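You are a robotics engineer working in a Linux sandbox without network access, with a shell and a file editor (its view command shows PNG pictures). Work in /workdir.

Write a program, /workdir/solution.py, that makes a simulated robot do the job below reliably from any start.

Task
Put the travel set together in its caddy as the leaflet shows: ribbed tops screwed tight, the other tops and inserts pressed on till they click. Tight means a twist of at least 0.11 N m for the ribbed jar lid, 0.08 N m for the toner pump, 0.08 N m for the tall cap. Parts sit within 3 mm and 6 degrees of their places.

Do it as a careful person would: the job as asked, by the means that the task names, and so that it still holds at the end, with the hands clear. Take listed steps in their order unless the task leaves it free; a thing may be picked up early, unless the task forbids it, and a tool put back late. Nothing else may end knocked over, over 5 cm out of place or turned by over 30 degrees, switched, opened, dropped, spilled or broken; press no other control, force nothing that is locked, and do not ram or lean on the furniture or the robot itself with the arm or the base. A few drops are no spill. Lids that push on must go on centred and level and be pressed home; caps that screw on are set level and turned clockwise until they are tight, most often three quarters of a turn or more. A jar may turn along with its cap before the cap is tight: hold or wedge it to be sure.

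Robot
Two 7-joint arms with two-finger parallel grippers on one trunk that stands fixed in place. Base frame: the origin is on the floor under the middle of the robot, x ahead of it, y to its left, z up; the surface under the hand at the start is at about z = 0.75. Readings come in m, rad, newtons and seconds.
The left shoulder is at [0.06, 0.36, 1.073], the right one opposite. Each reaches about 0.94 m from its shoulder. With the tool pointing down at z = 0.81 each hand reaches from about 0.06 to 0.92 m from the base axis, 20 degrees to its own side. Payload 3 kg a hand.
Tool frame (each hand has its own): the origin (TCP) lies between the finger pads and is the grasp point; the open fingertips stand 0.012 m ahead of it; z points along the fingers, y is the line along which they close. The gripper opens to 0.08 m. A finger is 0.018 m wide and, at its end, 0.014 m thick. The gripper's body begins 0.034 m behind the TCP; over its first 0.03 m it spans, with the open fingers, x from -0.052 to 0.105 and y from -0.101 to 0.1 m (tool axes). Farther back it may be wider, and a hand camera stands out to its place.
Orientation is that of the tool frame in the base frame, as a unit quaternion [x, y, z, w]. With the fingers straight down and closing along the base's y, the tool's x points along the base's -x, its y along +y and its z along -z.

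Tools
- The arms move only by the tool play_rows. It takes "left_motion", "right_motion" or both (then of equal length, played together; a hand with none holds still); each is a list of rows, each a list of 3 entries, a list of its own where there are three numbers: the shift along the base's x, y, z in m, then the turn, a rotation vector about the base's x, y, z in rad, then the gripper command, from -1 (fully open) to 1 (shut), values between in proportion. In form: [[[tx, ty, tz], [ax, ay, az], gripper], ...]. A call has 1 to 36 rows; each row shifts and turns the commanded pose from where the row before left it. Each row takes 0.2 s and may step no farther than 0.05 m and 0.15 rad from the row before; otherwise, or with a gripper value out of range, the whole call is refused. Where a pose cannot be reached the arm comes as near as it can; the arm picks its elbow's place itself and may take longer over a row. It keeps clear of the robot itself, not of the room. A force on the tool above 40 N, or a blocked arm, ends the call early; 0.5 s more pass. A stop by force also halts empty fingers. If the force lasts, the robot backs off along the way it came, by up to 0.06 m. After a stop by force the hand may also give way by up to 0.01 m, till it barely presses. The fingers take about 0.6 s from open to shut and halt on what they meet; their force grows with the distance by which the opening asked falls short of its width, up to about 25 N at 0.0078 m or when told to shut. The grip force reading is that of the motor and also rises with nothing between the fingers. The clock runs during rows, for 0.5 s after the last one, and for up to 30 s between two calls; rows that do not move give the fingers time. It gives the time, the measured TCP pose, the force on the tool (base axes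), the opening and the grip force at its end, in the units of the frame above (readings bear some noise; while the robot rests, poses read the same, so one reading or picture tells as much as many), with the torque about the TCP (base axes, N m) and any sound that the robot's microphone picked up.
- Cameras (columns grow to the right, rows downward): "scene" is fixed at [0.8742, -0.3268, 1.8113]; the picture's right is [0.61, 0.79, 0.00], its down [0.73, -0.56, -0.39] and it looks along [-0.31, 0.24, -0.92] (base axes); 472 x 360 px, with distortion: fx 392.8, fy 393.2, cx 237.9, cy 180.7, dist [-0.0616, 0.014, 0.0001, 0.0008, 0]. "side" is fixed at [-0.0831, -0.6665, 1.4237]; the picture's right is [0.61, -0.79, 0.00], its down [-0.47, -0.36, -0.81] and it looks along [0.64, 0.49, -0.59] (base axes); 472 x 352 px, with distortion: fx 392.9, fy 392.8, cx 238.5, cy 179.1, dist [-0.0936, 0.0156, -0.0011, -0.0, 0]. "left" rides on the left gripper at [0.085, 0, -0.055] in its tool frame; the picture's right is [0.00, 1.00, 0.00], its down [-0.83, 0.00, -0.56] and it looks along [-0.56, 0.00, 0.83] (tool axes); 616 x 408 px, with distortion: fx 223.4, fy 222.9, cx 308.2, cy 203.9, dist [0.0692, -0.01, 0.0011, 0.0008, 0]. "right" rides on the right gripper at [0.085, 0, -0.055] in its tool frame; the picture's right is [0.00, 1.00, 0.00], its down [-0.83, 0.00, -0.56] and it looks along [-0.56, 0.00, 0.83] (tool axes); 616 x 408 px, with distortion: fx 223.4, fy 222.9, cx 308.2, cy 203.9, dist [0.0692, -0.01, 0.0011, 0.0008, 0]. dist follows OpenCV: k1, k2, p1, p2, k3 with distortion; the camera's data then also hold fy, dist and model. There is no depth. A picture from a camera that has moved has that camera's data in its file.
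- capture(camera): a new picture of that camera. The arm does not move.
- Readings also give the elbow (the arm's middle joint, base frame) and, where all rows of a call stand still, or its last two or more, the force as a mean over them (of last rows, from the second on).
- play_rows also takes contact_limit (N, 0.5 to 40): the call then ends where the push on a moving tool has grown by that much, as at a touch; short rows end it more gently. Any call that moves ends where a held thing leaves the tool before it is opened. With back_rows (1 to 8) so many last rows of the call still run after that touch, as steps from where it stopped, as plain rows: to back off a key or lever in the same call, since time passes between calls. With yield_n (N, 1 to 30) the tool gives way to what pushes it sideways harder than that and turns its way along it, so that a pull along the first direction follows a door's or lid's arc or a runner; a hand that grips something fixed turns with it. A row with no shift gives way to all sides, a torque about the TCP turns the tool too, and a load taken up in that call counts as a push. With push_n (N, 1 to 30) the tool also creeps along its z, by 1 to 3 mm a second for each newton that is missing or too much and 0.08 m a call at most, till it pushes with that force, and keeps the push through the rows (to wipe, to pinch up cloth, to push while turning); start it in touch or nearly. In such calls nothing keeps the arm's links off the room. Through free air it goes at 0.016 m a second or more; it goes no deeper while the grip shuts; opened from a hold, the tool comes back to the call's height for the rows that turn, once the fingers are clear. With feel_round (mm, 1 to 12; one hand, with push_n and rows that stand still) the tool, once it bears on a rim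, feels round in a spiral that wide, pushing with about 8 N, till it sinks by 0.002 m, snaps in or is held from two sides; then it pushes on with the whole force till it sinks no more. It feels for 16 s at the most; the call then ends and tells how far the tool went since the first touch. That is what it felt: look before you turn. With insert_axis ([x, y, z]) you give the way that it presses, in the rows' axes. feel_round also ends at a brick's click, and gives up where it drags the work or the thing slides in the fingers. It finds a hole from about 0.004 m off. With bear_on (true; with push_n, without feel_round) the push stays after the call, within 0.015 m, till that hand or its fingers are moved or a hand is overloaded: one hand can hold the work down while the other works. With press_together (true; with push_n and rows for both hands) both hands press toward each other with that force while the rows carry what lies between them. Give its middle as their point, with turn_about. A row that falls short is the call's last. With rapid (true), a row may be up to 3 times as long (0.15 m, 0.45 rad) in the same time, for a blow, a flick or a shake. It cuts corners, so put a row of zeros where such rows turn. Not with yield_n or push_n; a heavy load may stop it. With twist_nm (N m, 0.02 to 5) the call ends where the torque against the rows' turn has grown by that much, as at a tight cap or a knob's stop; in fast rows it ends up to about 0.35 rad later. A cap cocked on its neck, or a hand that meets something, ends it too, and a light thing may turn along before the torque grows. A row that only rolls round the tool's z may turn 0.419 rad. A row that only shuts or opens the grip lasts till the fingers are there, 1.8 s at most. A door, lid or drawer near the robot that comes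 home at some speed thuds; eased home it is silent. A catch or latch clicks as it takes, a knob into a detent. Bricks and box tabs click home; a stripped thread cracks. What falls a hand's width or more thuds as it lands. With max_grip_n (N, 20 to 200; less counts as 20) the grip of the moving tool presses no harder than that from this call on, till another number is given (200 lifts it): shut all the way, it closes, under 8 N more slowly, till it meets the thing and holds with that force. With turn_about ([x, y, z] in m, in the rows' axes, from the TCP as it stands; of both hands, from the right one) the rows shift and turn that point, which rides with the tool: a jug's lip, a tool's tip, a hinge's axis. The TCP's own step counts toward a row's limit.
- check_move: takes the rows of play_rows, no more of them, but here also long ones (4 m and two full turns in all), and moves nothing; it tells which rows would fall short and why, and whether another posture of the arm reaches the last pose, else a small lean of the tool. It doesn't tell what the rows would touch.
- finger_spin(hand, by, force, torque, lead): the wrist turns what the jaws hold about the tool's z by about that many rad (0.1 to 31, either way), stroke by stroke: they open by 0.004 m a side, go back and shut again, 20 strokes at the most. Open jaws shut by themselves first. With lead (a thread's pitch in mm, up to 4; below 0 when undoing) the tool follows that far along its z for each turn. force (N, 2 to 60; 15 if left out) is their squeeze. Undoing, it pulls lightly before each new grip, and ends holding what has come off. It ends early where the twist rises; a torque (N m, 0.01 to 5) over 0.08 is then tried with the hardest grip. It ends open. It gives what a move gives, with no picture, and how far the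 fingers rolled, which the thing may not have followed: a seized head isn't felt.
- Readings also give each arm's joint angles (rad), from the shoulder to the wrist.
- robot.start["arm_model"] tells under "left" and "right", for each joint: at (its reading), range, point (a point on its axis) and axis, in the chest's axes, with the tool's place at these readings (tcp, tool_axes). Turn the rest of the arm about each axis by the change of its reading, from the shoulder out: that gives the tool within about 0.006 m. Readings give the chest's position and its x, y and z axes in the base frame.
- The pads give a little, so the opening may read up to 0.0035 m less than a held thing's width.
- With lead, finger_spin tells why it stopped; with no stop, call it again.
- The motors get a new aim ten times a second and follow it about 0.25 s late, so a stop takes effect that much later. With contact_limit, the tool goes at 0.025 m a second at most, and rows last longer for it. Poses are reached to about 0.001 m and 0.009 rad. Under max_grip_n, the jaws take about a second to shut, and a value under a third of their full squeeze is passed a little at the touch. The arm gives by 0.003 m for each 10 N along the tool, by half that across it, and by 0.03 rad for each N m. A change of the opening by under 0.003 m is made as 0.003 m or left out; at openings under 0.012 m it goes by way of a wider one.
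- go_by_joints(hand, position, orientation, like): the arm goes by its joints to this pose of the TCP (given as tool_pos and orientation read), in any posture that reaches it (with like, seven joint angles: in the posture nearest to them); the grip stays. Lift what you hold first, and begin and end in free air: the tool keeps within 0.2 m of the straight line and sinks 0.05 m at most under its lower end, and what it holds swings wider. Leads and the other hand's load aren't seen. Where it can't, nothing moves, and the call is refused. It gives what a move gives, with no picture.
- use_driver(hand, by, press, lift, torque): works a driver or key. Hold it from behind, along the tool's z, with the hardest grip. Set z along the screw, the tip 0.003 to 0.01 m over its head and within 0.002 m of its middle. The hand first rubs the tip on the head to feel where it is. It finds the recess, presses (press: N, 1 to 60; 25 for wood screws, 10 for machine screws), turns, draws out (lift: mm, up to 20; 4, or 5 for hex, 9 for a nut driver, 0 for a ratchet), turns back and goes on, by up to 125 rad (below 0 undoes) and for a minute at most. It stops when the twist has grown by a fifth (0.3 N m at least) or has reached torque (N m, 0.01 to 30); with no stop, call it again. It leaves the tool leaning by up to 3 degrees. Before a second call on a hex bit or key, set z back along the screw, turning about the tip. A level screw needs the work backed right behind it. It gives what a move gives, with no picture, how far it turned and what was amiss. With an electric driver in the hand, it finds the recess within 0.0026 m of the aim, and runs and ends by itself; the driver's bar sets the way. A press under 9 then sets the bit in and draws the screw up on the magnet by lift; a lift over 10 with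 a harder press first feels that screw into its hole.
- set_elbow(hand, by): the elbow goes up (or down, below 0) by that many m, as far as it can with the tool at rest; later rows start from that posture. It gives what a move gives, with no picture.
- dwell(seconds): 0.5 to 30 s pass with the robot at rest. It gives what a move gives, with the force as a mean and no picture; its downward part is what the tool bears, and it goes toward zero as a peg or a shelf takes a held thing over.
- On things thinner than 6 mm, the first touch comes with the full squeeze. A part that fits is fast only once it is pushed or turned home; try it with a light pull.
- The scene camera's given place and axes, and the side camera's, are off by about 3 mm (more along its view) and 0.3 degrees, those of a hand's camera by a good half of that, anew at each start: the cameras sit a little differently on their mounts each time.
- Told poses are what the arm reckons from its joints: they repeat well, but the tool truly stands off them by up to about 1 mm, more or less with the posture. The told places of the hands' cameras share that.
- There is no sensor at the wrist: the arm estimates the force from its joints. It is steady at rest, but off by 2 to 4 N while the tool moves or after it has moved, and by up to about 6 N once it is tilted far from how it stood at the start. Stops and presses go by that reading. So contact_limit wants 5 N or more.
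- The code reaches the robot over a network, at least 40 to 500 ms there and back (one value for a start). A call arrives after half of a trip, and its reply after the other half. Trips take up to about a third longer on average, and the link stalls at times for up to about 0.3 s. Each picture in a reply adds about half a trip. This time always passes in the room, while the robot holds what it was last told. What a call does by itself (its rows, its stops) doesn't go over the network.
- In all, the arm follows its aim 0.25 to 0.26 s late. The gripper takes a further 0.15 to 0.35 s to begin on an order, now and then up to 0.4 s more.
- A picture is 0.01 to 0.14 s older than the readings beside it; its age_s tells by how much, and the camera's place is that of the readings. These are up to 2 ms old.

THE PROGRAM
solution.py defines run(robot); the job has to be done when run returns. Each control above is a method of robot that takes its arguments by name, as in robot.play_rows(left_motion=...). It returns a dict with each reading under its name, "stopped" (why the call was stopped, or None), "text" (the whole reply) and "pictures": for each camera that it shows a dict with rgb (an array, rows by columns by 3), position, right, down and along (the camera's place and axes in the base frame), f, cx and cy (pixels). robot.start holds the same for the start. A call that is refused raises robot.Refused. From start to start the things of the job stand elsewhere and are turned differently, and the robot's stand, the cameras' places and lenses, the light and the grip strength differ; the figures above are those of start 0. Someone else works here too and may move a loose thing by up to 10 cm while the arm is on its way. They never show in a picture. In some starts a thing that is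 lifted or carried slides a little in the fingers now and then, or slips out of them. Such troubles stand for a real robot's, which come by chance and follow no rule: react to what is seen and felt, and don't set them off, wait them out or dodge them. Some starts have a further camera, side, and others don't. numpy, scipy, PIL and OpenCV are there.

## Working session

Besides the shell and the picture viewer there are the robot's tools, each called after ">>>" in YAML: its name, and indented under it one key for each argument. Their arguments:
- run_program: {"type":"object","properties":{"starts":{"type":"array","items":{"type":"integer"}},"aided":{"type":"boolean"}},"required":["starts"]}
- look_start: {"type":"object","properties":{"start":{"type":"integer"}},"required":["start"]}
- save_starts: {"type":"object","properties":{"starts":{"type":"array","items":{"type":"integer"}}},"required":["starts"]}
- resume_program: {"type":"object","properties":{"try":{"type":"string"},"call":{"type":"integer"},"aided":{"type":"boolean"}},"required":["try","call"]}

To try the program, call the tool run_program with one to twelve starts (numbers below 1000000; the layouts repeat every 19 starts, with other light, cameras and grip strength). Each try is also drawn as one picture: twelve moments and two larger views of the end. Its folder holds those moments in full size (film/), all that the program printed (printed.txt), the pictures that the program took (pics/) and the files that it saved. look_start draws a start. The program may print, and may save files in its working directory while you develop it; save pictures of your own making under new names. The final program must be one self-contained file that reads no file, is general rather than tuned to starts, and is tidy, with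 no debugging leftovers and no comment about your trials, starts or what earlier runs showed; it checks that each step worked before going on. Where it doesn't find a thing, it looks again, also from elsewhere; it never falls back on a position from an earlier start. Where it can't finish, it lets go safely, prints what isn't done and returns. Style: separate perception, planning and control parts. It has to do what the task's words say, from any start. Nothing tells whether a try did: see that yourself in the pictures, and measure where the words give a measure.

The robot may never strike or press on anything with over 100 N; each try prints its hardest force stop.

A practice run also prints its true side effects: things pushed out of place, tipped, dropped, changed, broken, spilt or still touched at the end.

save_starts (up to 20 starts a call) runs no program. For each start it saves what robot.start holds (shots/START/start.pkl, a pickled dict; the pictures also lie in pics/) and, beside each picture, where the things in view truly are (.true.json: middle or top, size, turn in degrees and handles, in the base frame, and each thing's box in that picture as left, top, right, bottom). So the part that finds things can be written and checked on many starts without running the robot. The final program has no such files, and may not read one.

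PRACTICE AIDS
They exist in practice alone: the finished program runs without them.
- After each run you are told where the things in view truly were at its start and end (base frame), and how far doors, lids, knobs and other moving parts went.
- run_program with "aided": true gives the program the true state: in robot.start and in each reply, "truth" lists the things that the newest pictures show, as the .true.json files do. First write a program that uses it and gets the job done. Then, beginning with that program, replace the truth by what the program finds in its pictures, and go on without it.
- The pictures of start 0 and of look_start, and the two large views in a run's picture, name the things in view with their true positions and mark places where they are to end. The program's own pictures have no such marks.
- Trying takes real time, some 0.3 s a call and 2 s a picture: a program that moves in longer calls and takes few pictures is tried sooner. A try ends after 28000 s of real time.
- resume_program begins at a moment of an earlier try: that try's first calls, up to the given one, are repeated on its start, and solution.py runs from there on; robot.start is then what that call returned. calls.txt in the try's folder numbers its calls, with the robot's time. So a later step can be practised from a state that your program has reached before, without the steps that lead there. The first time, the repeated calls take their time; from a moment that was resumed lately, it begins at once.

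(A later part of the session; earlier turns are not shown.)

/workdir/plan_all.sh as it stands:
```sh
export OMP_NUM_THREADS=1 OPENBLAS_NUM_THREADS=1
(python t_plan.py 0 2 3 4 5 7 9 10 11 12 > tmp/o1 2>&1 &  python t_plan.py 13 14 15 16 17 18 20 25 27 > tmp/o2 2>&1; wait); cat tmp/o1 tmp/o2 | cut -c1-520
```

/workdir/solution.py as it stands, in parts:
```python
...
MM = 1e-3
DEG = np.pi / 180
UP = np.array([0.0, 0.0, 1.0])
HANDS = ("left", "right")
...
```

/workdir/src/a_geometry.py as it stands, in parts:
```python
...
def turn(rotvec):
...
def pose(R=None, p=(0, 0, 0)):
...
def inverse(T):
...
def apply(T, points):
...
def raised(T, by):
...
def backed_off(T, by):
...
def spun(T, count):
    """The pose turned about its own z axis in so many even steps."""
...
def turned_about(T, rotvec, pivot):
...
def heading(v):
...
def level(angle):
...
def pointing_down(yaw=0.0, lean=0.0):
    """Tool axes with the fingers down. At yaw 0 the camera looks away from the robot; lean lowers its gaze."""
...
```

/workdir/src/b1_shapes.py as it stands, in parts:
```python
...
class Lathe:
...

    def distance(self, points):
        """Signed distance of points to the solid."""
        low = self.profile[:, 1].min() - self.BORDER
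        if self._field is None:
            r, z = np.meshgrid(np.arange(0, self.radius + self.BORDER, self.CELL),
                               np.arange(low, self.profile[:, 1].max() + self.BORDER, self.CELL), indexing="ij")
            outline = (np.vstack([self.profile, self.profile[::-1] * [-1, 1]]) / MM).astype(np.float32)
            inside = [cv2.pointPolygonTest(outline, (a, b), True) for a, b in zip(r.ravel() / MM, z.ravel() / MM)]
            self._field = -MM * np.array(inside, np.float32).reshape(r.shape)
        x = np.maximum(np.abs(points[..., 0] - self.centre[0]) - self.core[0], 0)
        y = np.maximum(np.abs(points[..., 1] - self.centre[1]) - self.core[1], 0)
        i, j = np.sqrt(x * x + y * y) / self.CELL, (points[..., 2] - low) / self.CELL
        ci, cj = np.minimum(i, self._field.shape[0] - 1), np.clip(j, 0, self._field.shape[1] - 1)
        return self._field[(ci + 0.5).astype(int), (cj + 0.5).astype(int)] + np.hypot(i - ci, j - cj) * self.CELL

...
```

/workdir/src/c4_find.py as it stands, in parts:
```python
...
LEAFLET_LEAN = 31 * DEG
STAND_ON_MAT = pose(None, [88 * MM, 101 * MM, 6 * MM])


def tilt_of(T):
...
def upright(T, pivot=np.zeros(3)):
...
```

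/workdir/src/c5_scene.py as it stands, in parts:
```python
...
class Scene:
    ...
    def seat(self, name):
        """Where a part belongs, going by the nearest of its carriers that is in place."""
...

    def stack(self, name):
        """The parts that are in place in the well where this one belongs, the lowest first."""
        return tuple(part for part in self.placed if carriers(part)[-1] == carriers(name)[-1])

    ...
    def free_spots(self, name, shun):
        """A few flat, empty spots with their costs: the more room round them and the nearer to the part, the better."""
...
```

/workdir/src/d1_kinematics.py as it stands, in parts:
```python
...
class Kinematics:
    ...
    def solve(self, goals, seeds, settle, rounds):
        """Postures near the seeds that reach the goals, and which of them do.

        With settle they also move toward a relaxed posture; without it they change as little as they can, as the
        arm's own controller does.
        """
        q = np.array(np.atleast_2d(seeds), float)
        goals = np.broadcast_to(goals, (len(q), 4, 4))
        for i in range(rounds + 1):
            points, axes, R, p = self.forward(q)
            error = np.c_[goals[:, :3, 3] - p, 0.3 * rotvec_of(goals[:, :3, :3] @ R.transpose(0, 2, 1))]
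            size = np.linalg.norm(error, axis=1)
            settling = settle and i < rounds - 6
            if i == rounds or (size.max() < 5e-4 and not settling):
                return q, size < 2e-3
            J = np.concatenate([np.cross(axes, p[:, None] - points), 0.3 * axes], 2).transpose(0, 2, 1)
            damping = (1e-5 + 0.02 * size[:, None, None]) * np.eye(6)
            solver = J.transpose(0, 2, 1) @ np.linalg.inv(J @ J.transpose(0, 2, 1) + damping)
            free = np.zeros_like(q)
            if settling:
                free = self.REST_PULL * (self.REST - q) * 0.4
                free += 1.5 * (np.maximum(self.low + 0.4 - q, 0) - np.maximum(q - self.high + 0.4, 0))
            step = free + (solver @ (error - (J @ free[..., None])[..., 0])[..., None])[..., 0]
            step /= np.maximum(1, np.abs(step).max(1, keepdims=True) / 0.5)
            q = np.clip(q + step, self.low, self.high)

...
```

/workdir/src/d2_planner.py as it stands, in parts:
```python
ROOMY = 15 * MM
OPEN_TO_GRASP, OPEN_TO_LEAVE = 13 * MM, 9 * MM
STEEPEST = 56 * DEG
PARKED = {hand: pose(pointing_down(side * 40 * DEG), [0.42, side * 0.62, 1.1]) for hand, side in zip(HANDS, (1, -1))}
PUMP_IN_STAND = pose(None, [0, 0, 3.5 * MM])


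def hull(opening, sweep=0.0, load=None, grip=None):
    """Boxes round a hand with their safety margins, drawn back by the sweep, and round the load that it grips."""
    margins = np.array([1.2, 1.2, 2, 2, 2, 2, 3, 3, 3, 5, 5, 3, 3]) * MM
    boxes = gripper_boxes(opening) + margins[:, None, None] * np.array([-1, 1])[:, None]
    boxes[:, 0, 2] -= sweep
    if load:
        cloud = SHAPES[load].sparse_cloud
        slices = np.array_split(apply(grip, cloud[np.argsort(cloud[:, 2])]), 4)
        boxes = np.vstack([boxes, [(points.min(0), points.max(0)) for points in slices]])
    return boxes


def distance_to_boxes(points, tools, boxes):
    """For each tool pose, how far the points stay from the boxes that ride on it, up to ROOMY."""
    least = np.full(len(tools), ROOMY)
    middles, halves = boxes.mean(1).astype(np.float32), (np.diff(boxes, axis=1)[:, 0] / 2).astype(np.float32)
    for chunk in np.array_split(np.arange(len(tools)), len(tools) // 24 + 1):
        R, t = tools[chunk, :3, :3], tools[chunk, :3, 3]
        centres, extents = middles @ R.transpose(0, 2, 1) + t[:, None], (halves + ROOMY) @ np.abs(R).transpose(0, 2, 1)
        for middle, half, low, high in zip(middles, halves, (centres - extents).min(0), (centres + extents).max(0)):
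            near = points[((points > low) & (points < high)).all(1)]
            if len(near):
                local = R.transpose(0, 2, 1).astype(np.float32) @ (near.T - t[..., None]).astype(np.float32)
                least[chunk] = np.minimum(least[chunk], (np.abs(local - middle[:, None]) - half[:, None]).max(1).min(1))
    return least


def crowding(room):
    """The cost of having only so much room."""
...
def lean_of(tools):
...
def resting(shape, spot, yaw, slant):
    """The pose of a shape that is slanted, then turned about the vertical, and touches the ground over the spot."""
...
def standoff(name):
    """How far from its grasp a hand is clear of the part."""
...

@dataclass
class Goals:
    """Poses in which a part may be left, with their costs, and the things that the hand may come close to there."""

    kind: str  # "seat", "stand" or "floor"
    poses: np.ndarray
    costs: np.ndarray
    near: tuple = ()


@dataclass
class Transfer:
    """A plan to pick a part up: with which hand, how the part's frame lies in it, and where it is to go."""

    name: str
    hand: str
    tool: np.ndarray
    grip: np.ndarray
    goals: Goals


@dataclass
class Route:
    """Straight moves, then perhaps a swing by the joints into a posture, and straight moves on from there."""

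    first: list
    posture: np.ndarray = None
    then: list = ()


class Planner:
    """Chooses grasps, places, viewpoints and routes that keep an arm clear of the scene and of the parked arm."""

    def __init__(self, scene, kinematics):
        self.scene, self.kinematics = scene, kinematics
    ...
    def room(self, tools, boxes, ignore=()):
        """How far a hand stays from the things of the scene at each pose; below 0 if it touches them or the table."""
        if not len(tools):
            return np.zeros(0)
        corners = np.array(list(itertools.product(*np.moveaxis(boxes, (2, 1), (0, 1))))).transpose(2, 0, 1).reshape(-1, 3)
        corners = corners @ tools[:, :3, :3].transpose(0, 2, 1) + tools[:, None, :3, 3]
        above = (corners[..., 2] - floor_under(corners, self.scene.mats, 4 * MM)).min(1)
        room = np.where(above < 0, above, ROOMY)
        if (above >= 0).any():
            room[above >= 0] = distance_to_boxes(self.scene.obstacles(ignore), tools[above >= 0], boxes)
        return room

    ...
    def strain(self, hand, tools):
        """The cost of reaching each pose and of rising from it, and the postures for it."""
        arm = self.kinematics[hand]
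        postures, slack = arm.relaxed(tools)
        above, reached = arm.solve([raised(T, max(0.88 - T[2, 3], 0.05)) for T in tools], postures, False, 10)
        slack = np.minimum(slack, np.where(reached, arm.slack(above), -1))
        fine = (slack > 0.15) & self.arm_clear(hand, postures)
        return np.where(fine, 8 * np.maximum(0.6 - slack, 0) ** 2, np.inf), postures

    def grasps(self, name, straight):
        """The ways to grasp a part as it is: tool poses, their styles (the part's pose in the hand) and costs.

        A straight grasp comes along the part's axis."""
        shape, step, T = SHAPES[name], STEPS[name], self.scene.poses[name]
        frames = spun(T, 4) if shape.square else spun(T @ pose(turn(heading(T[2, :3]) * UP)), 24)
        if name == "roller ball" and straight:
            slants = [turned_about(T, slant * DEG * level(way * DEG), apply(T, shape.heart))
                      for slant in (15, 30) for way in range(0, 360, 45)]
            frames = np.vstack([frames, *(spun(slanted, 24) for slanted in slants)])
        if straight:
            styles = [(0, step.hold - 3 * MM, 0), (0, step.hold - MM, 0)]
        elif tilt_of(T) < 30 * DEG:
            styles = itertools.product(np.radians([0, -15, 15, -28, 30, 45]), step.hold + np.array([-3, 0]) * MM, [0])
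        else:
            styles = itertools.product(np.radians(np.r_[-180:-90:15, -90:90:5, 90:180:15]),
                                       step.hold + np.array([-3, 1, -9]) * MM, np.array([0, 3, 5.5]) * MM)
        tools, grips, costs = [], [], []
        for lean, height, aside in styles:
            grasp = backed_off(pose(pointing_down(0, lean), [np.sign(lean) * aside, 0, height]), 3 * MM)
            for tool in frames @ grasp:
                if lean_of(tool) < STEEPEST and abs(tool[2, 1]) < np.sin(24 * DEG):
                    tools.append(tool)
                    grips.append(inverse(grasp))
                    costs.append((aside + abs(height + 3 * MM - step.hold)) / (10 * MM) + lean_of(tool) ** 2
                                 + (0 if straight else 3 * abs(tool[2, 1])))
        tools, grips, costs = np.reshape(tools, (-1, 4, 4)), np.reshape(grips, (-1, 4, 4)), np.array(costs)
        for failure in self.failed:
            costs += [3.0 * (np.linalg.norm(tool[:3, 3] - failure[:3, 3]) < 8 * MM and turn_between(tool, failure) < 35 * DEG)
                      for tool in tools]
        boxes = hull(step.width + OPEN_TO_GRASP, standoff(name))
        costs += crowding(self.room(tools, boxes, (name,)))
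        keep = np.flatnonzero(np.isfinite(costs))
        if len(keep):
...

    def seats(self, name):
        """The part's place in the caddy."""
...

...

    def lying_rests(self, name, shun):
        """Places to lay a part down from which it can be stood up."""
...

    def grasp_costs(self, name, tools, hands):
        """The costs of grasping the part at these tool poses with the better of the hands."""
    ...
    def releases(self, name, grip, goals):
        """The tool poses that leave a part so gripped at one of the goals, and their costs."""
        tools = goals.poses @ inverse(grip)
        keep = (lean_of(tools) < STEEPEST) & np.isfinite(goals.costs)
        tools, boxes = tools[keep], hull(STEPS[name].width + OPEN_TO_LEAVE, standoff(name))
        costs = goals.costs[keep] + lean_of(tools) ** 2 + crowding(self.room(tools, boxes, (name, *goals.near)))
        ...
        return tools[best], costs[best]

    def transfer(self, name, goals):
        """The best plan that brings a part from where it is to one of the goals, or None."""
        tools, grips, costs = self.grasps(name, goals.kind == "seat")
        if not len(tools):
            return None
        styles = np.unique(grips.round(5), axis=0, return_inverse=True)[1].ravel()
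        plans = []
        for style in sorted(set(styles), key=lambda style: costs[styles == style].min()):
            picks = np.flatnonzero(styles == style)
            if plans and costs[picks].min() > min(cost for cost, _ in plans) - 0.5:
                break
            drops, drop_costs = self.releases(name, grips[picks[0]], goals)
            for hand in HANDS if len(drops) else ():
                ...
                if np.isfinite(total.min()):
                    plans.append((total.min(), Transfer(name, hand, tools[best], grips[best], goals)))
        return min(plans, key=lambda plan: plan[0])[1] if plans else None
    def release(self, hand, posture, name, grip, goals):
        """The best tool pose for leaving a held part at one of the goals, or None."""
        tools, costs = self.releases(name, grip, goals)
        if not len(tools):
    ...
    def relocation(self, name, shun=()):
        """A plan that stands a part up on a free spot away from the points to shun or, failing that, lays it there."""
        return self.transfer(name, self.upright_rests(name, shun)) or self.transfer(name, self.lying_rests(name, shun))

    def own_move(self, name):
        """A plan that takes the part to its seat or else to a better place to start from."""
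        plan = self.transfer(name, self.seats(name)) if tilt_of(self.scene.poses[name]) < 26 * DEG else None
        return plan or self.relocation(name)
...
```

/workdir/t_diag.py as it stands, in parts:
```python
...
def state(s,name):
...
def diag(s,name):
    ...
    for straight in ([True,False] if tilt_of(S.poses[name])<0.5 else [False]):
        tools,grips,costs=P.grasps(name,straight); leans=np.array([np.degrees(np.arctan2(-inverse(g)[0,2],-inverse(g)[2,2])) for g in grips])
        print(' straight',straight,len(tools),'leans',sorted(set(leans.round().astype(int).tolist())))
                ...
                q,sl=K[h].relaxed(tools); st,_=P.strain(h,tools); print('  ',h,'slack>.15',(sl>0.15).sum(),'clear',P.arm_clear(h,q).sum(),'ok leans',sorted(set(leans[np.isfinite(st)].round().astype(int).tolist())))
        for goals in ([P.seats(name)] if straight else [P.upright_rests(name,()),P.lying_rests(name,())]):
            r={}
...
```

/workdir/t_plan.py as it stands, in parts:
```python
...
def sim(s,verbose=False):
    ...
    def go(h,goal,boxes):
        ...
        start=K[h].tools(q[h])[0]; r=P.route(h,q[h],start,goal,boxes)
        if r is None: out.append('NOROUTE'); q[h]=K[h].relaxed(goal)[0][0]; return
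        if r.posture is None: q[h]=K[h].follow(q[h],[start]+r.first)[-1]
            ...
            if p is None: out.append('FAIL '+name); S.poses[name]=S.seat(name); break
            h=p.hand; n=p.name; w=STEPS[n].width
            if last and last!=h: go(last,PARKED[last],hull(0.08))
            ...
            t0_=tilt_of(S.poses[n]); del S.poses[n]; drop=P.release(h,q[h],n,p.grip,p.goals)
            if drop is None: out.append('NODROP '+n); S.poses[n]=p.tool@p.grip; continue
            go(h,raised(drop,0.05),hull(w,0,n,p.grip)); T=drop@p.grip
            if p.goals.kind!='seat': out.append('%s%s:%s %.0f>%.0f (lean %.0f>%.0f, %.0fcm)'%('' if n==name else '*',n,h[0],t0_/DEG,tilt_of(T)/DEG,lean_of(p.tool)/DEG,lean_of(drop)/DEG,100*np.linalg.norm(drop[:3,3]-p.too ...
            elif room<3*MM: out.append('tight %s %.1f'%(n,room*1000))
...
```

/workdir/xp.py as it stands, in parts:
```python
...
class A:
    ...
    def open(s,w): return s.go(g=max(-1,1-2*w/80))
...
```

```bash
cd /workdir; python - <<'EOF'
p='src/b1_shapes.py'; s=open(p).read()
s=s.replace('''    def distance(self, points):
        return np.min([lathe.distance''','''    def width(self, height, within):
        """The greatest width near a height."""
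        return 2 * self.cloud[np.abs(self.cloud[:, 2] - height) < within, 1].max(initial=0)

    def distance(self, points):
        return np.min([lathe.distance''')
open(p,'w').write(s)
p='src/d2_planner.py'; s=open(p).read()
s=s.replace('''@dataclass
class Goals:''','''@dataclass
class Grip:
    """A way to hold a part: its pose in the tool frame, its width between the fingers, and a cost."""

    pose: np.ndarray
    width: float
    cost: float = 0.0


@cache
def grips(name, manner):
    """The ways to hold a part: "straight" along its axis, also at a slant if it is "standing", or if it is "lying"."""
    shape, step = SHAPES[name], STEPS[name]
    best = step.hold - PAD_MIDDLE
    leans, heights, asides = {
        "straight": ([0], [best, best + 2 * MM], [0]),
        "standing": ([0, -15, 15, -28, 30, 45], [best, best + 3 * MM], [0]),
        "lying": (np.r_[-135:-60:15, -60:60:5, 60:136:15], np.arange(best + 4 * MM, 4 * MM, -4 * MM)[[0, 1, 2][:int(best / 5 / MM)]].tolist()
                  + np.arange(best - 15 * MM, 6 * MM, -11 * MM).tolist(), [0, 3 * MM, 5.5 * MM])}[manner]
    found = []
    for lean, height, aside in itertools.product(leans, heights, asides):
        width = shape.width(height, 12 * MM) if manner == "lying" else step.width
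        if manner != "lying" or shape.width(height, 6 * MM) > width - MM:
            tool = backed_off(pose(pointing_down(0, lean * DEG), [np.sign(lean) * aside, 0, height]), PAD_MIDDLE)
            found.append(Grip(inverse(tool), width, aside / (10 * MM) + np.sqrt(abs(height - best) / (20 * MM))))
    if manner == "lying" and shape.height < 0.07 and name != "lip balm":
        for flip, aside in itertools.product((0, np.pi), (3 * MM, 5.5 * MM)):
            tool = pose(turn([0, np.pi / 2, 0]) @ pointing_down(flip + np.pi / 2), [aside + PAD_MIDDLE, 0, shape.height / 2])
            found.append(Grip(inverse(tool), shape.height, 2.5 + aside / (10 * MM)))
    return found


@dataclass
class Goals:''')
s=s.replace('''STEEPEST = 56 * DEG''','''PAD_MIDDLE = 3 * MM
STEEPEST = 56 * DEG''')
s=s.replace('''    grip: np.ndarray
    goals: Goals''','''    grip: Grip
    goals: Goals''')
s=s.replace('''apply(grip, cloud[''','''apply(grip.pose, cloud[''')
a=s.index('    def grasps'); b=s.index('    def seats')
s=s[:a]+'''    def grasps(self, name, straight):
        """The tool poses that grasp a part where it is, with their grips and costs."""
        shape, T = SHAPES[name], self.scene.poses[name]
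        frames = spun(T, 4) if shape.square else spun(T @ pose(turn(heading(T[2, :3]) * UP)), 24)
        if name == "roller ball" and straight:
            slants = [turned_about(T, slant * DEG * level(way * DEG), apply(T, shape.heart))
                      for slant in (15, 30) for way in range(0, 360, 45)]
            frames = np.vstack([frames, *(spun(slanted, 24) for slanted in slants)])
        kinds = grips(name, "straight" if straight else "standing" if tilt_of(T) < 30 * DEG else "lying")
        tools = np.vstack([frames @ inverse(grip.pose) for grip in kinds])
        kinds = np.repeat(kinds, len(frames))
        keep = (lean_of(tools) < STEEPEST) & (np.abs(tools[:, 2, 1]) < np.sin(24 * DEG))
        tools, kinds = tools[keep], kinds[keep]
        costs = np.array([grip.cost for grip in kinds]) + lean_of(tools) ** 2 + (not straight) * 3 * np.abs(tools[:, 2, 1])
        for failure in self.failed:
            costs += 3 * (np.abs(tools - failure).max((1, 2)) < 0.6) * (np.abs(tools - failure)[:, :3, 3].max(1) < 10 * MM)
        widths = np.round([grip.width for grip in kinds], 3)
        for width in set(widths):
            boxes, alike = hull(min(width + OPEN_TO_GRASP, 0.08), standoff(name)), np.flatnonzero(widths == width)
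            costs[alike] += crowding(self.room(tools[alike], boxes, (name,)))
            alike = alike[np.isfinite(costs[alike])]
            costs[alike[distance_to_boxes(apply(T, shape.sparse_cloud), tools[alike], boxes) < -MM]] = np.inf
        keep = np.isfinite(costs)
        return tools[keep], kinds[keep], costs[keep]

'''+s[b:]
s=s.replace('''        tools = goals.poses @ inverse(grip)
        keep = (lean_of(tools) < STEEPEST) & np.isfinite(goals.costs)
        tools, boxes = tools[keep], hull(STEPS[name].width + OPEN_TO_LEAVE, standoff(name))''','''        tools = goals.poses @ inverse(grip.pose)
        keep = (lean_of(tools) < STEEPEST) & np.isfinite(goals.costs)
        keep &= goals.kind == "floor" or abs(grip.width - STEPS[name].width) < 2 * MM
        tools, boxes = tools[keep], hull(grip.width + OPEN_TO_LEAVE, standoff(name))''')
s=s.replace('''        tools, grips, costs = self.grasps(name, goals.kind == "seat")
        if not len(tools):
            return None
        styles = np.unique(grips.round(5), axis=0, return_inverse=True)[1].ravel()
        plans = []
        for style in sorted(set(styles), key=lambda style: costs[styles == style].min()):
            picks = np.flatnonzero(styles == style)
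''','''        tools, kinds, costs = self.grasps(name, goals.kind == "seat")
        plans = []
        for grip in dict.fromkeys(kinds[np.argsort(costs)]):
            picks = np.flatnonzero(kinds == grip)
''')
s=s.replace('self.releases(name, grips[picks[0]], goals)','self.releases(name, grip, goals)').replace('tools[best], grips[best], goals','tools[best], grip, goals')
s=s.replace('''@dataclass
class Grip:''','''@dataclass(eq=False)
class Grip:''')
s=s.replace('''    for chunk in np.array_split(np.arange(len(tools)), len(tools) // 24 + 1):
''','''    for chunk in (slice(first, first + 24) for first in range(0, len(tools), 24)):
''')
s=s.replace('''        if not len(tools):
            return np.zeros(0)
        corners''','''        corners''').replace('''        if (above >= 0).any():
            room[above >= 0] = distance''','''        room[above >= 0] = distance''')
open(p,'w').write(s)
p='t_plan.py'; s=open(p).read()
s=s.replace('w=STEPS[n].width','w=p.grip.width').replace('p.tool@p.grip','p.tool@p.grip.pose').replace('drop@p.grip','drop@p.grip.pose').replace("(lean %.0f>%.0f, %.0fcm)'%(","(w%.0f lean %.0f>%.0f, %.0fcm)'%(").replace("tilt_of(T)/DEG,lean_of(p.tool)","tilt_of(T)/DEG,w*1000,lean_of(p.tool)")
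open(p,'w').write(s)
EOF
sed -i 's/inverse(g)\[/inverse(g.pose)[/g' t_diag.py; bash plan_all.sh
```

```text
0 8s 3 jumps balm cap:l 87>14 (w20 lean 47>26, 4cm) | toner pump:l 90>0 (w27 lean 40>50, 12cm)
2 4s 3 jumps toner pump:l 89>0 (w27 lean 34>55, 11cm)
3 12s 5 jumps toner pump:l 90>0 (w27 lean 40>50, 10cm) | narrow cover:l 91>90 (w26 lean 14>15, 14cm) | narrow cover:l 90>7 (w26 lean 30>53, 4cm)
4 16s 7 jumps brush handle:r 90>90 (w54 lean 0>0, 9cm) | brush handle:r 90>0 (w23 lean 50>40, 11cm) | toner bottle:l 71>0 (w35 lean 21>50, 13cm) | toner pump:l 90>90 (w3 lean 21>15, 13cm) | toner pump:l 90>0 (w27 lean 40>50, 17cm)
5 10s 6 jumps tight lip balm 1.0 | balm cap:l 0>0 (w20 lean 15>15, 9cm) | toner pump:l 91>90 (w3 lean 44>45, 22cm) | toner pump:l 90>0 (w27 lean 45>45, 24cm)
7 10s 9 jumps range jar lid 95 | toner pump:l 89>90 (w3 lean 16>15, 27cm) | toner pump:l 90>0 (w27 lean 40>50, 23cm) | talc cap:r 0>0 (w37 lean 28>28, 9cm)
9 22s 8 jumps roller bottle:l 89>90 (w34 lean 15>0, 19cm) | roller bottle:l 90>0 (w34 lean 50>40, 5cm) | sifter:r 0>0 (w32 lean 15>15, 7cm) | toner pump:l 89>90 (w27 lean 14>15, 20cm) | toner pump:l 90>0 (w27 lean 45>45, 18cm)
10 6s 4 jumps tight lip balm 2.1 | toner pump:l 90>90 (w27 lean 0>0, 13cm) | toner pump:r 90>0 (w27 lean 40>50, 17cm)
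11 32s 4 jumps brush handle:r 50>0 (w23 lean 41>10, 35cm) | balm cap:l 87>14 (w20 lean 27>46, 6cm) | toner pump:l 90>0 (w27 lean 35>55, 8cm)
12 8s 6 jumps tight balm cap 1.7 | range jar lid 135 | roller bottle:l 68>11 (w34 lean 13>44, 19cm) | toner pump:l 91>90 (w27 lean 1>0, 22cm) | BADLAND slack 0.07 | toner pump:l 90>0 (w27 lean 50>40, 16cm)
13 12s 13 jumps FAIL brush handle | brush head:r 0>0 (w32 lean 30>30, 15cm) | wide cover:r 0>0 (w32 lean 30>30, 19cm) | toner pump:r 91>90 (w27 lean 14>15, 17cm) | toner pump:l 90>0 (w27 lean 45>45, 16cm)
14 8s 7 jumps *roller ball:r 0>0 (w20 lean 15>15, 26cm) | BADLAND slack 0.08 | ball holder:r 17>0 (w26 lean 29>45, 13cm) | toner pump:l 90>0 (w27 lean 35>55, 20cm)
15 13s 9 jumps square jar:r 0>0 (w47 lean 15>15, 47cm) | toner pump:l 90>90 (w27 lean 15>15, 13cm) | toner pump:l 90>0 (w27 lean 45>45, 17cm) | toner pump:l 0>0 (w27 lean 0>0, 0cm) | toner pump:l 0>0 (w27 lean 0>0, 0cm) | toner pump:l 0>0 (w27 lean 0>0, 0cm) | toner pump:l 0>0 (w27 lean 0>0, 0cm) | LOOP toner pump | pump button:l 0>0 (w18 lean 15>15, 13cm) | narrow cover:l 15>0 (w26 lean 0>15, 16cm)
16 15s 6 jumps NOROUTE | balm cap:l 85>7 (w20 lean 30>48, 5cm) | range jar lid 145 | toner pump:l 89>90 (w27 lean 16>15, 13cm) | toner pump:l 90>0 (w27 lean 45>45, 23cm)
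17 18s 7 jumps lip balm:r 90>90 (w19 lean 0>0, 34cm) | lip balm:l 90>4 (w19 lean 50>36, 2cm) | balm cap:l 87>14 (w20 lean 52>21, 18cm) | toner pump:l 89>90 (w27 lean 1>0, 16cm) | NOROUTE | NOPICK toner pump | NOROUTE | toner pump:r 90>0 (w27 lean 40>50, 16cm) | narrow cover:l 14>0 (w26 lean 17>30, 10cm)
18 7s 2 jumps toner pump:l 91>0 (w27 lean 46>45, 8cm)
20 4s 2 jumps FAIL toner pump
25 27s 6 jumps tight brush handle 2.7 | *toner bottle:l 0>0 (w35 lean 0>0, 23cm) | tight square jar 1.2 | talc shaker:r 58>0 (w38 lean 21>40, 40cm) | toner pump:l 90>0 (w27 lean 40>50, 13cm) | narrow cover:l 89>90 (w26 lean 14>15, 16cm) | narrow cover:l 90>14 (w26 lean 45>31, 2cm)
27 9s 12 jumps tight square jar 1.3 | toner pump:l 88>90 (w27 lean 13>15, 20cm) | BADLAND slack 0.04 | NOPICK toner pump | toner pump:r 90>0 (w27 lean 40>50, 15cm) | narrow cover:l 89>7 (w26 lean 49>33, 6cm)
```

```bash
cd /workdir; cat > t.py <<'EOF'
from t_diag import *
def why(s,name,tools,w,tags):
    S,P=state(s,name)
    for tool,tag in zip(tools,tags):
        B=hull(w,standoff(name)); r=[]
        for n,Tn in S.poses.items():
            if 'mat' in n: continue
            c=apply(Tn,SHAPES[n].sparse_cloud*[1,1,1.25 if n=='basket' else 1]); d=np.array([distance_to_boxes(c,tool[None],B[k:k+1])[0] for k in range(len(B))])
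            if d.min()<0: r.append('%s box%d %.0f'%(n,d.argmin(),d.min()*1000))
        print('   ',tag,r,'floor %.1f'%(1000*P.room(tool[None],B,tuple(n for n in S.poses))[0]),[P.strain(h,tool[None])[0][0].round(1) for h in HANDS])
S,P=state(13,'brush handle'); T=S.poses['brush handle']; T=T@pose(turn(heading(T[2,:3])*UP))
for g in grips('brush handle','lying')[-4:][1::2]:
    a=[-30,-15,0,15,30]; why(13,'brush handle',[T@pose(turn(x*DEG*UP))@inverse(g.pose) for x in a],0.067,a)
S,P=state(20,'toner pump'); T=S.poses['toner pump']; T=T@pose(turn(heading(T[2,:3])*UP)); print(T[:3,3],T[:3,2],S.poses['leaflet'][:3,3])
for h in (10,33):
  for aside in (5.5,7):
    a=[-35,-30,-25,25,30,35]; why(20,'toner pump',[T@pose(turn(x*DEG*UP))@backed_off(pose(pointing_down(0,90*DEG),[aside*MM,0,h*MM]),3*MM) for x in a],0.012,[(h,aside,x) for x in a])
EOF
python t.py 2>&1 | grep -v "leaflet box. -[2-9][0-9]"
```

```text
    -30 ['caddy box9 -6', 'talc shaker box6 -1'] floor -2.8 [np.float64(0.7), np.float64(inf)]
    -15 [] floor -0.8 [np.float64(0.0), np.float64(0.4)]
    0 ['basket box8 -7'] floor 15.0 [np.float64(0.0), np.float64(0.0)]
    15 ['basket box8 -18'] floor 15.0 [np.float64(0.0), np.float64(0.0)]
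    30 ['basket box6 -21'] floor -2.8 [np.float64(0.0), np.float64(0.0)]
    -30 ['talc shaker box6 -1'] floor -2.8 [np.float64(0.0), np.float64(inf)]
    -15 [] floor -0.8 [np.float64(0.0), np.float64(0.4)]
    0 ['basket box9 -15'] floor 15.0 [np.float64(0.0), np.float64(0.0)]
    15 ['basket box9 -17'] floor 15.0 [np.float64(0.0), np.float64(0.0)]
    30 ['basket box6 -21'] floor -2.8 [np.float64(0.0), np.float64(0.0)]
[0.64 0.2  0.76] [0.12 0.99 0.02] [0.68 0.18 0.75]
    (10, 5.5, -35) [] floor -22.3 [np.float64(inf), np.float64(inf)]
    (10, 5.5, -30) [] floor -12.8 [np.float64(0.9), np.float64(inf)]
    (10, 5.5, -25) [] floor -3.1 [np.float64(0.3), np.float64(inf)]
    (10, 5.5, 35) ['leaflet box11 -28'] floor -16.3 [np.float64(inf), np.float64(inf)]
    (10, 7, -35) [] floor -21.0 [np.float64(inf), np.float64(inf)]
    (10, 7, -30) [] floor -11.5 [np.float64(0.9), np.float64(inf)]
    (10, 7, -25) [] floor -1.8 [np.float64(0.3), np.float64(inf)]
    (10, 7, 35) ['leaflet box11 -28'] floor -15.0 [np.float64(inf), np.float64(inf)]
    (33, 5.5, -35) [] floor -21.7 [np.float64(inf), np.float64(inf)]
    (33, 5.5, -30) [] floor -12.2 [np.float64(1.0), np.float64(inf)]
    (33, 5.5, -25) [] floor -2.6 [np.float64(0.3), np.float64(inf)]
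    (33, 5.5, 35) ['leaflet box11 -30'] floor -15.7 [np.float64(inf), np.float64(inf)]
    (33, 7, -35) [] floor -20.5 [np.float64(inf), np.float64(inf)]
    (33, 7, -30) [] floor -10.9 [np.float64(1.0), np.float64(inf)]
    (33, 7, -25) [] floor -1.2 [np.float64(0.3), np.float64(inf)]
    (33, 7, 35) ['leaflet box11 -30'] floor -14.5 [np.float64(inf), np.float64(inf)]
```

```bash
cd /workdir; python - <<'EOF'
p='src/d2_planner.py'; s=open(p).read()
s=s.replace('OPEN_TO_GRASP, OPEN_TO_LEAVE = 13 * MM, 9 * MM','FINGER_PLAY = 9 * MM').replace('OPEN_TO_GRASP','FINGER_PLAY').replace('OPEN_TO_LEAVE','FINGER_PLAY')
a=s.index('@cache\ndef grips'); b=s.index('@dataclass\nclass Goals')
s=s[:a]+'''def grip_across(lean, height, aside, width, cost):
    """A grip across the part's axis: the pads' middle is at that height, and so far off the axis toward the hand."""
    tool = pose(pointing_down(0, lean), [np.sign(lean) * aside, 0, height])
    return Grip(inverse(backed_off(tool, PAD_MIDDLE)), width, cost + (aside / (7 * MM)) ** 2)


@cache
def standing_grips(name, straight):
    """The ways to hold a standing part: straight along its axis, or also at a slant."""
    step = STEPS[name]
    return [grip_across(lean * DEG, step.hold - PAD_MIDDLE + higher * MM, 0, step.width, 0.2 * higher)
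            for lean in ([0] if straight else [0, -15, 15, -28, 30, 45]) for higher in (0, 2.5)]


@cache
def lying_grips(name):
    """The ways to hold a lying part: across it wherever its wall is even, and from end to end if it is short."""
    shape, best = SHAPES[name], STEPS[name].hold - PAD_MIDDLE
    asides, found = np.array([0, 2.5, 5, 7]) * MM, []
    for height in (best + 4 * MM, best, *np.arange(best - 6 * MM, 4 * MM, -12 * MM)):
        width = shape.width(height, 12 * MM)
        if shape.width(height, 6 * MM) > width - MM:
            cost = np.sqrt(abs(height - best) / (20 * MM)) + (abs(width - STEPS[name].width) > 2 * MM)
            found += [grip_across(way * lean * DEG, height, aside, width, cost) for way in (-1, 1) for aside in asides
                      for lean in (0, 15, 25, 35, 40, 45, 50, 55, 60, 75, 90, 105, 120, 135)]
    if shape.height < 0.07 and name != "lip balm":
        for flip, aside in itertools.product((1, -1), asides):
            tool = pose(turn([0, np.pi / 2, 0]) @ pointing_down(flip * np.pi / 2), [aside, 0, shape.height / 2])
            found.append(Grip(inverse(backed_off(tool, PAD_MIDDLE)), shape.height, 2.5 + (aside / (7 * MM)) ** 2))
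    return found


'''+s[b:]
s=s.replace('''        frames = spun(T, 4) if shape.square else spun(T @ pose(turn(heading(T[2, :3]) * UP)), 24)
''','''        standing = tilt_of(T) < 30 * DEG
        frames = spun(T, 4) if shape.square else spun(T @ pose(turn(heading(T[2, :3]) * UP)), 36 if standing else 48)
''')
s=s.replace('''        kinds = grips(name, "straight" if straight else "standing" if tilt_of(T) < 30 * DEG else "lying")
''','''        kinds = standing_grips(name, straight) if standing else lying_grips(name)
''')
s=s.replace('''        above, reached = arm.solve([raised(T, max(0.88 - T[2, 3], 0.05)) for T in tools], postures, False, 10)
        slack = np.minimum(slack, np.where(reached, arm.slack(above), -1))
''','''        for away in ([backed_off(T, 0.055) for T in tools], [raised(T, max(0.89 - T[2, 3], 0.05)) for T in tools]):
            moved, reached = arm.solve(away, postures, False, 10)
            slack = np.minimum(slack, np.where(reached, arm.slack(moved), -1))
''')
s=s.replace('''    kind: str  # "seat", "stand" or "floor"
''','''    kind: str  # "seat", "floor", or for hanging the pump "stand" or "neck"
''')
a=s.index('    def seats'); b=s.index('    def lying_rests')
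s=s[:a]+'''    def socket(self, name, kind):
        """The part's place in the caddy, or where the pump hangs until it is taken anew."""
        poses = spun(self.scene.socket(name, kind), 4 if SHAPES[name].square else 24)
        return Goals(kind, poses, np.zeros(len(poses)), ("pump stand",) if kind == "stand" else ("caddy", *self.scene.stack(name)))

    def onward_cost(self, name, T):
        """The cost of taking a part to its seat if it stood at that pose."""
        grasp = inverse(standing_grips(name, True)[0].pose)
        seats = spun(self.scene.seat(name), 8) @ grasp
        hands = [hand for hand in HANDS if np.isfinite(self.strain(hand, seats)[0]).any()]
        return self.grasp_costs(name, spun(T, 12) @ grasp, hands).min()

    def upright_rests(self, name, shun):
        """Places to stand a part up; it may be let go at a slant from which it settles upright."""
        shape = SHAPES[name]
        foot = shape.solids[0].profile
        tipping = min(np.arctan2(foot[foot[:, 1] == 0, 0].max() + shape.solids[0].core.min(), shape.heart[2]), 35 * DEG)
        poses, costs = [], []
        for cost, spot in self.scene.free_spots(name, shun):
            cost += min(self.onward_cost(name, pose(None, spot)), 20)
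            for yaw, share in itertools.product(range(0, 360, 30), (0, -0.2, 0.2, -0.4, 0.4)):
                poses.append(resting(shape, spot, yaw * DEG, share * tipping))
                costs.append(cost + 3 * abs(share))
        return Goals("floor", np.reshape(poses, (-1, 4, 4)), np.array(costs))

'''+s[b:]
s=s.replace('''        costs = crowding(self.room(tools, hull(STEPS[name].width + FINGER_PLAY, standoff(name)), (name,)))
        return costs + np.min([self.strain(hand, tools)[0] for hand in hands], axis=0) if len(tools) else costs
''','''        costs = crowding(self.room(tools, hull(STEPS[name].width + FINGER_PLAY, standoff(name)), (name, "pump stand")[:1 + (name == "toner pump")]))
        return costs + np.min([self.strain(hand, tools)[0] for hand in hands] + [np.full(len(tools), np.inf)], axis=0)
''')
s=s.replace('''        return self.transfer(name, self.upright_rests(name, shun)) or self.transfer(name, self.lying_rests(name, shun))
''','''        if name != "toner pump":
            plan = self.transfer(name, self.upright_rests(name, shun))
        elif tilt_of(self.scene.poses[name]) < 30 * DEG:
            plan = None
        elif np.isfinite(self.onward_cost(name, self.scene.socket(name, "stand"))):
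            plan = self.transfer(name, self.socket(name, "stand"))
        else:
            plan = "toner bottle" in self.scene.placed and self.transfer(name, self.socket(name, "neck"))
        return plan or self.transfer(name, self.lying_rests(name, shun))
''')
s=s.replace('self.transfer(name, self.seats(name))','self.transfer(name, self.socket(name, "seat"))')
s=s.replace('PUMP_IN_STAND = pose(None, [0, 0, 3.5 * MM])\n','')
open(p,'w').write(s)
p='src/c5_scene.py'; s=open(p).read()
s=s.replace('''    def stack(self''','''    def socket(self, name, kind):
        """The pose of a part in its "seat", or of the pump as it hangs in its "stand" or loose in the bottle's "neck"."""
        if kind == "stand":
            return self.poses["pump stand"] @ PUMP_IN_STAND
        return raised(self.seat(name), (kind == "neck") * (STEPS[name].travel + 4 * MM))

    def stack(self''')
open(p,'w').write(s)
p='src/c4_find.py'; s=open(p).read()
s=s.replace('''STAND_ON_MAT = pose(None, [88 * MM, 101 * MM, 6 * MM])
''','''STAND_ON_MAT = pose(None, [88 * MM, 101 * MM, 6 * MM])
PUMP_IN_STAND = pose(None, [0, 0, 3.5 * MM])
''')
open(p,'w').write(s)
p='src/d1_kinematics.py'; s=open(p).read()
s=s.replace('''        goals = np.broadcast_to(goals, (len(q), 4, 4))
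''','''        goals = np.broadcast_to(np.reshape(goals, (-1, 4, 4)), (len(q), 4, 4))
''').replace('size.max() < 5e-4','size.max(initial=0) < 5e-4')
open(p,'w').write(s)
p='t_plan.py'; s=open(p).read()
s=s.replace('OPEN_TO_GRASP','FINGER_PLAY').replace("out.append('NOROUTE')","out.append('NOROUTE %s>%s'%(start[:3,3].round(2),goal[:3,3].round(2)))")
open(p,'w').write(s)
EOF
sed -i 's/P.seats(name)/P.socket(name,"seat")/' t_diag.py; bash plan_all.sh
```

```text
0 11s 3 jumps balm cap:l 87>14 (w20 lean 47>26, 4cm) | toner pump:l 90>0 (w27 lean 36>55, 12cm)
2 6s 3 jumps toner pump:l 89>0 (w27 lean 35>55, 11cm)
3 15s 6 jumps toner pump:l 90>0 (w27 lean 40>50, 10cm) | narrow cover:l 91>90 (w26 lean 14>15, 14cm) | narrow cover:l 90>7 (w26 lean 30>53, 4cm)
4 24s 7 jumps brush handle:r 90>90 (w54 lean 8>0, 9cm) | brush handle:r 90>5 (w23 lean 50>35, 11cm) | toner bottle:l 71>0 (w35 lean 21>50, 13cm) | toner pump:l 90>90 (w3 lean 8>0, 13cm) | toner pump:l 90>0 (w27 lean 45>45, 17cm)
5 13s 6 jumps balm cap:l 0>0 (w20 lean 15>15, 9cm) | toner pump:l 91>90 (w3 lean 30>30, 22cm) | toner pump:l 90>0 (w27 lean 45>45, 24cm)
7 14s 5 jumps range jar lid 55 | toner pump:l 89>90 (w3 lean 1>0, 26cm) | toner pump:r 90>0 (w27 lean 35>55, 15cm) | tight talc cap 1.4
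9 34s 8 jumps roller bottle:l 89>90 (w34 lean 16>15, 19cm) | roller bottle:l 90>0 (w34 lean 50>40, 5cm) | sifter:r 0>0 (w32 lean 15>15, 7cm) | toner pump:l 89>90 (w27 lean 14>15, 20cm) | toner pump:l 90>0 (w27 lean 45>45, 18cm)
10 8s 4 jumps tight lip balm 3.0 | toner pump:l 90>90 (w27 lean 0>0, 12cm) | toner pump:r 90>0 (w27 lean 40>50, 17cm)
11 37s 5 jumps brush handle:r 50>0 (w23 lean 37>15, 35cm) | balm cap:l 87>14 (w20 lean 27>46, 6cm) | toner pump:l 90>0 (w27 lean 35>55, 8cm)
12 12s 6 jumps tight balm cap 0.9 | range jar lid 135 | roller bottle:l 68>11 (w34 lean 23>34, 17cm) | toner pump:l 91>90 (w27 lean 1>0, 16cm) | toner pump:l 90>90 (w27 lean 0>0, 7cm) | BADLAND slack 0.07 | toner pump:l 90>0 (w27 lean 50>40, 16cm)
13 23s 16 jumps brush handle:r 90>90 (w54 lean 15>0, 37cm) | brush handle:r 90>0 (w23 lean 50>40, 7cm) | brush head:r 0>0 (w32 lean 30>30, 17cm) | FAIL wide cover | toner pump:l 91>90 (w27 lean 8>0, 17cm) | toner pump:l 90>0 (w27 lean 45>45, 16cm)
14 10s 6 jumps *roller ball:r 0>0 (w20 lean 0>0, 26cm) | ball holder:r 17>0 (w26 lean 28>45, 9cm) | toner pump:l 90>0 (w27 lean 35>55, 20cm)
15 14s 5 jumps tight square jar 0.5 | toner pump:l 90>90 (w27 lean 15>15, 12cm) | toner pump:l 90>0 (w27 lean 50>40, 39cm) | pump button:l 0>0 (w18 lean 15>15, 12cm) | narrow cover:l 15>0 (w26 lean 0>15, 16cm)
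16 16s 5 jumps NOROUTE [0.42 0.62 1.1 ]>[0.37 0.42 0.8 ] | NOROUTE [0.4  0.41 0.81]>[0.58 0.45 0.82] | balm cap:l 85>14 (w20 lean 45>26, 18cm) | range jar lid 145 | NOROUTE [0.42 0.62 1.1 ]>[0.4  0.33 0.82] | toner pump:l 89>0 (w27 lean 35>55, 22cm)
17 27s 7 jumps lip balm:r 90>90 (w19 lean 8>0, 55cm) | lip balm:r 90>4 (w19 lean 50>36, 10cm) | balm cap:l 87>14 (w20 lean 27>46, 3cm) | toner pump:l 89>90 (w27 lean 1>0, 16cm) | NOROUTE [ 0.42 -0.62  1.1 ]>[0.49 0.23 0.81] | NOPICK toner pump | NOROUTE [0.47 0.31 0.81]>[0.58 0.36 0.88] | toner pump:r 90>0 (w27 lean 40>50, 16cm) | narrow cover:l 14>0 (w26 lean 16>30, 10cm)
18 9s 4 jumps toner pump:l 91>0 (w27 lean 36>55, 8cm)
20 8s 3 jumps toner pump:l 89>90 (w3 lean 23>0, 12cm) | toner pump:l 90>0 (w27 lean 35>55, 14cm)
25 41s 6 jumps *toner bottle:l 0>0 (w35 lean 0>0, 23cm) | tight square jar 1.7 | talc shaker:r 58>6 (w38 lean 14>39, 39cm) | toner pump:l 90>0 (w27 lean 45>45, 13cm) | narrow cover:l 89>7 (w26 lean 29>53, 17cm)
27 17s 10 jumps tight square jar 1.8 | toner pump:l 88>90 (w27 lean 13>15, 20cm) | toner pump:r 90>0 (w27 lean 35>55, 15cm) | narrow cover:l 89>7 (w26 lean 49>33, 6cm)
```

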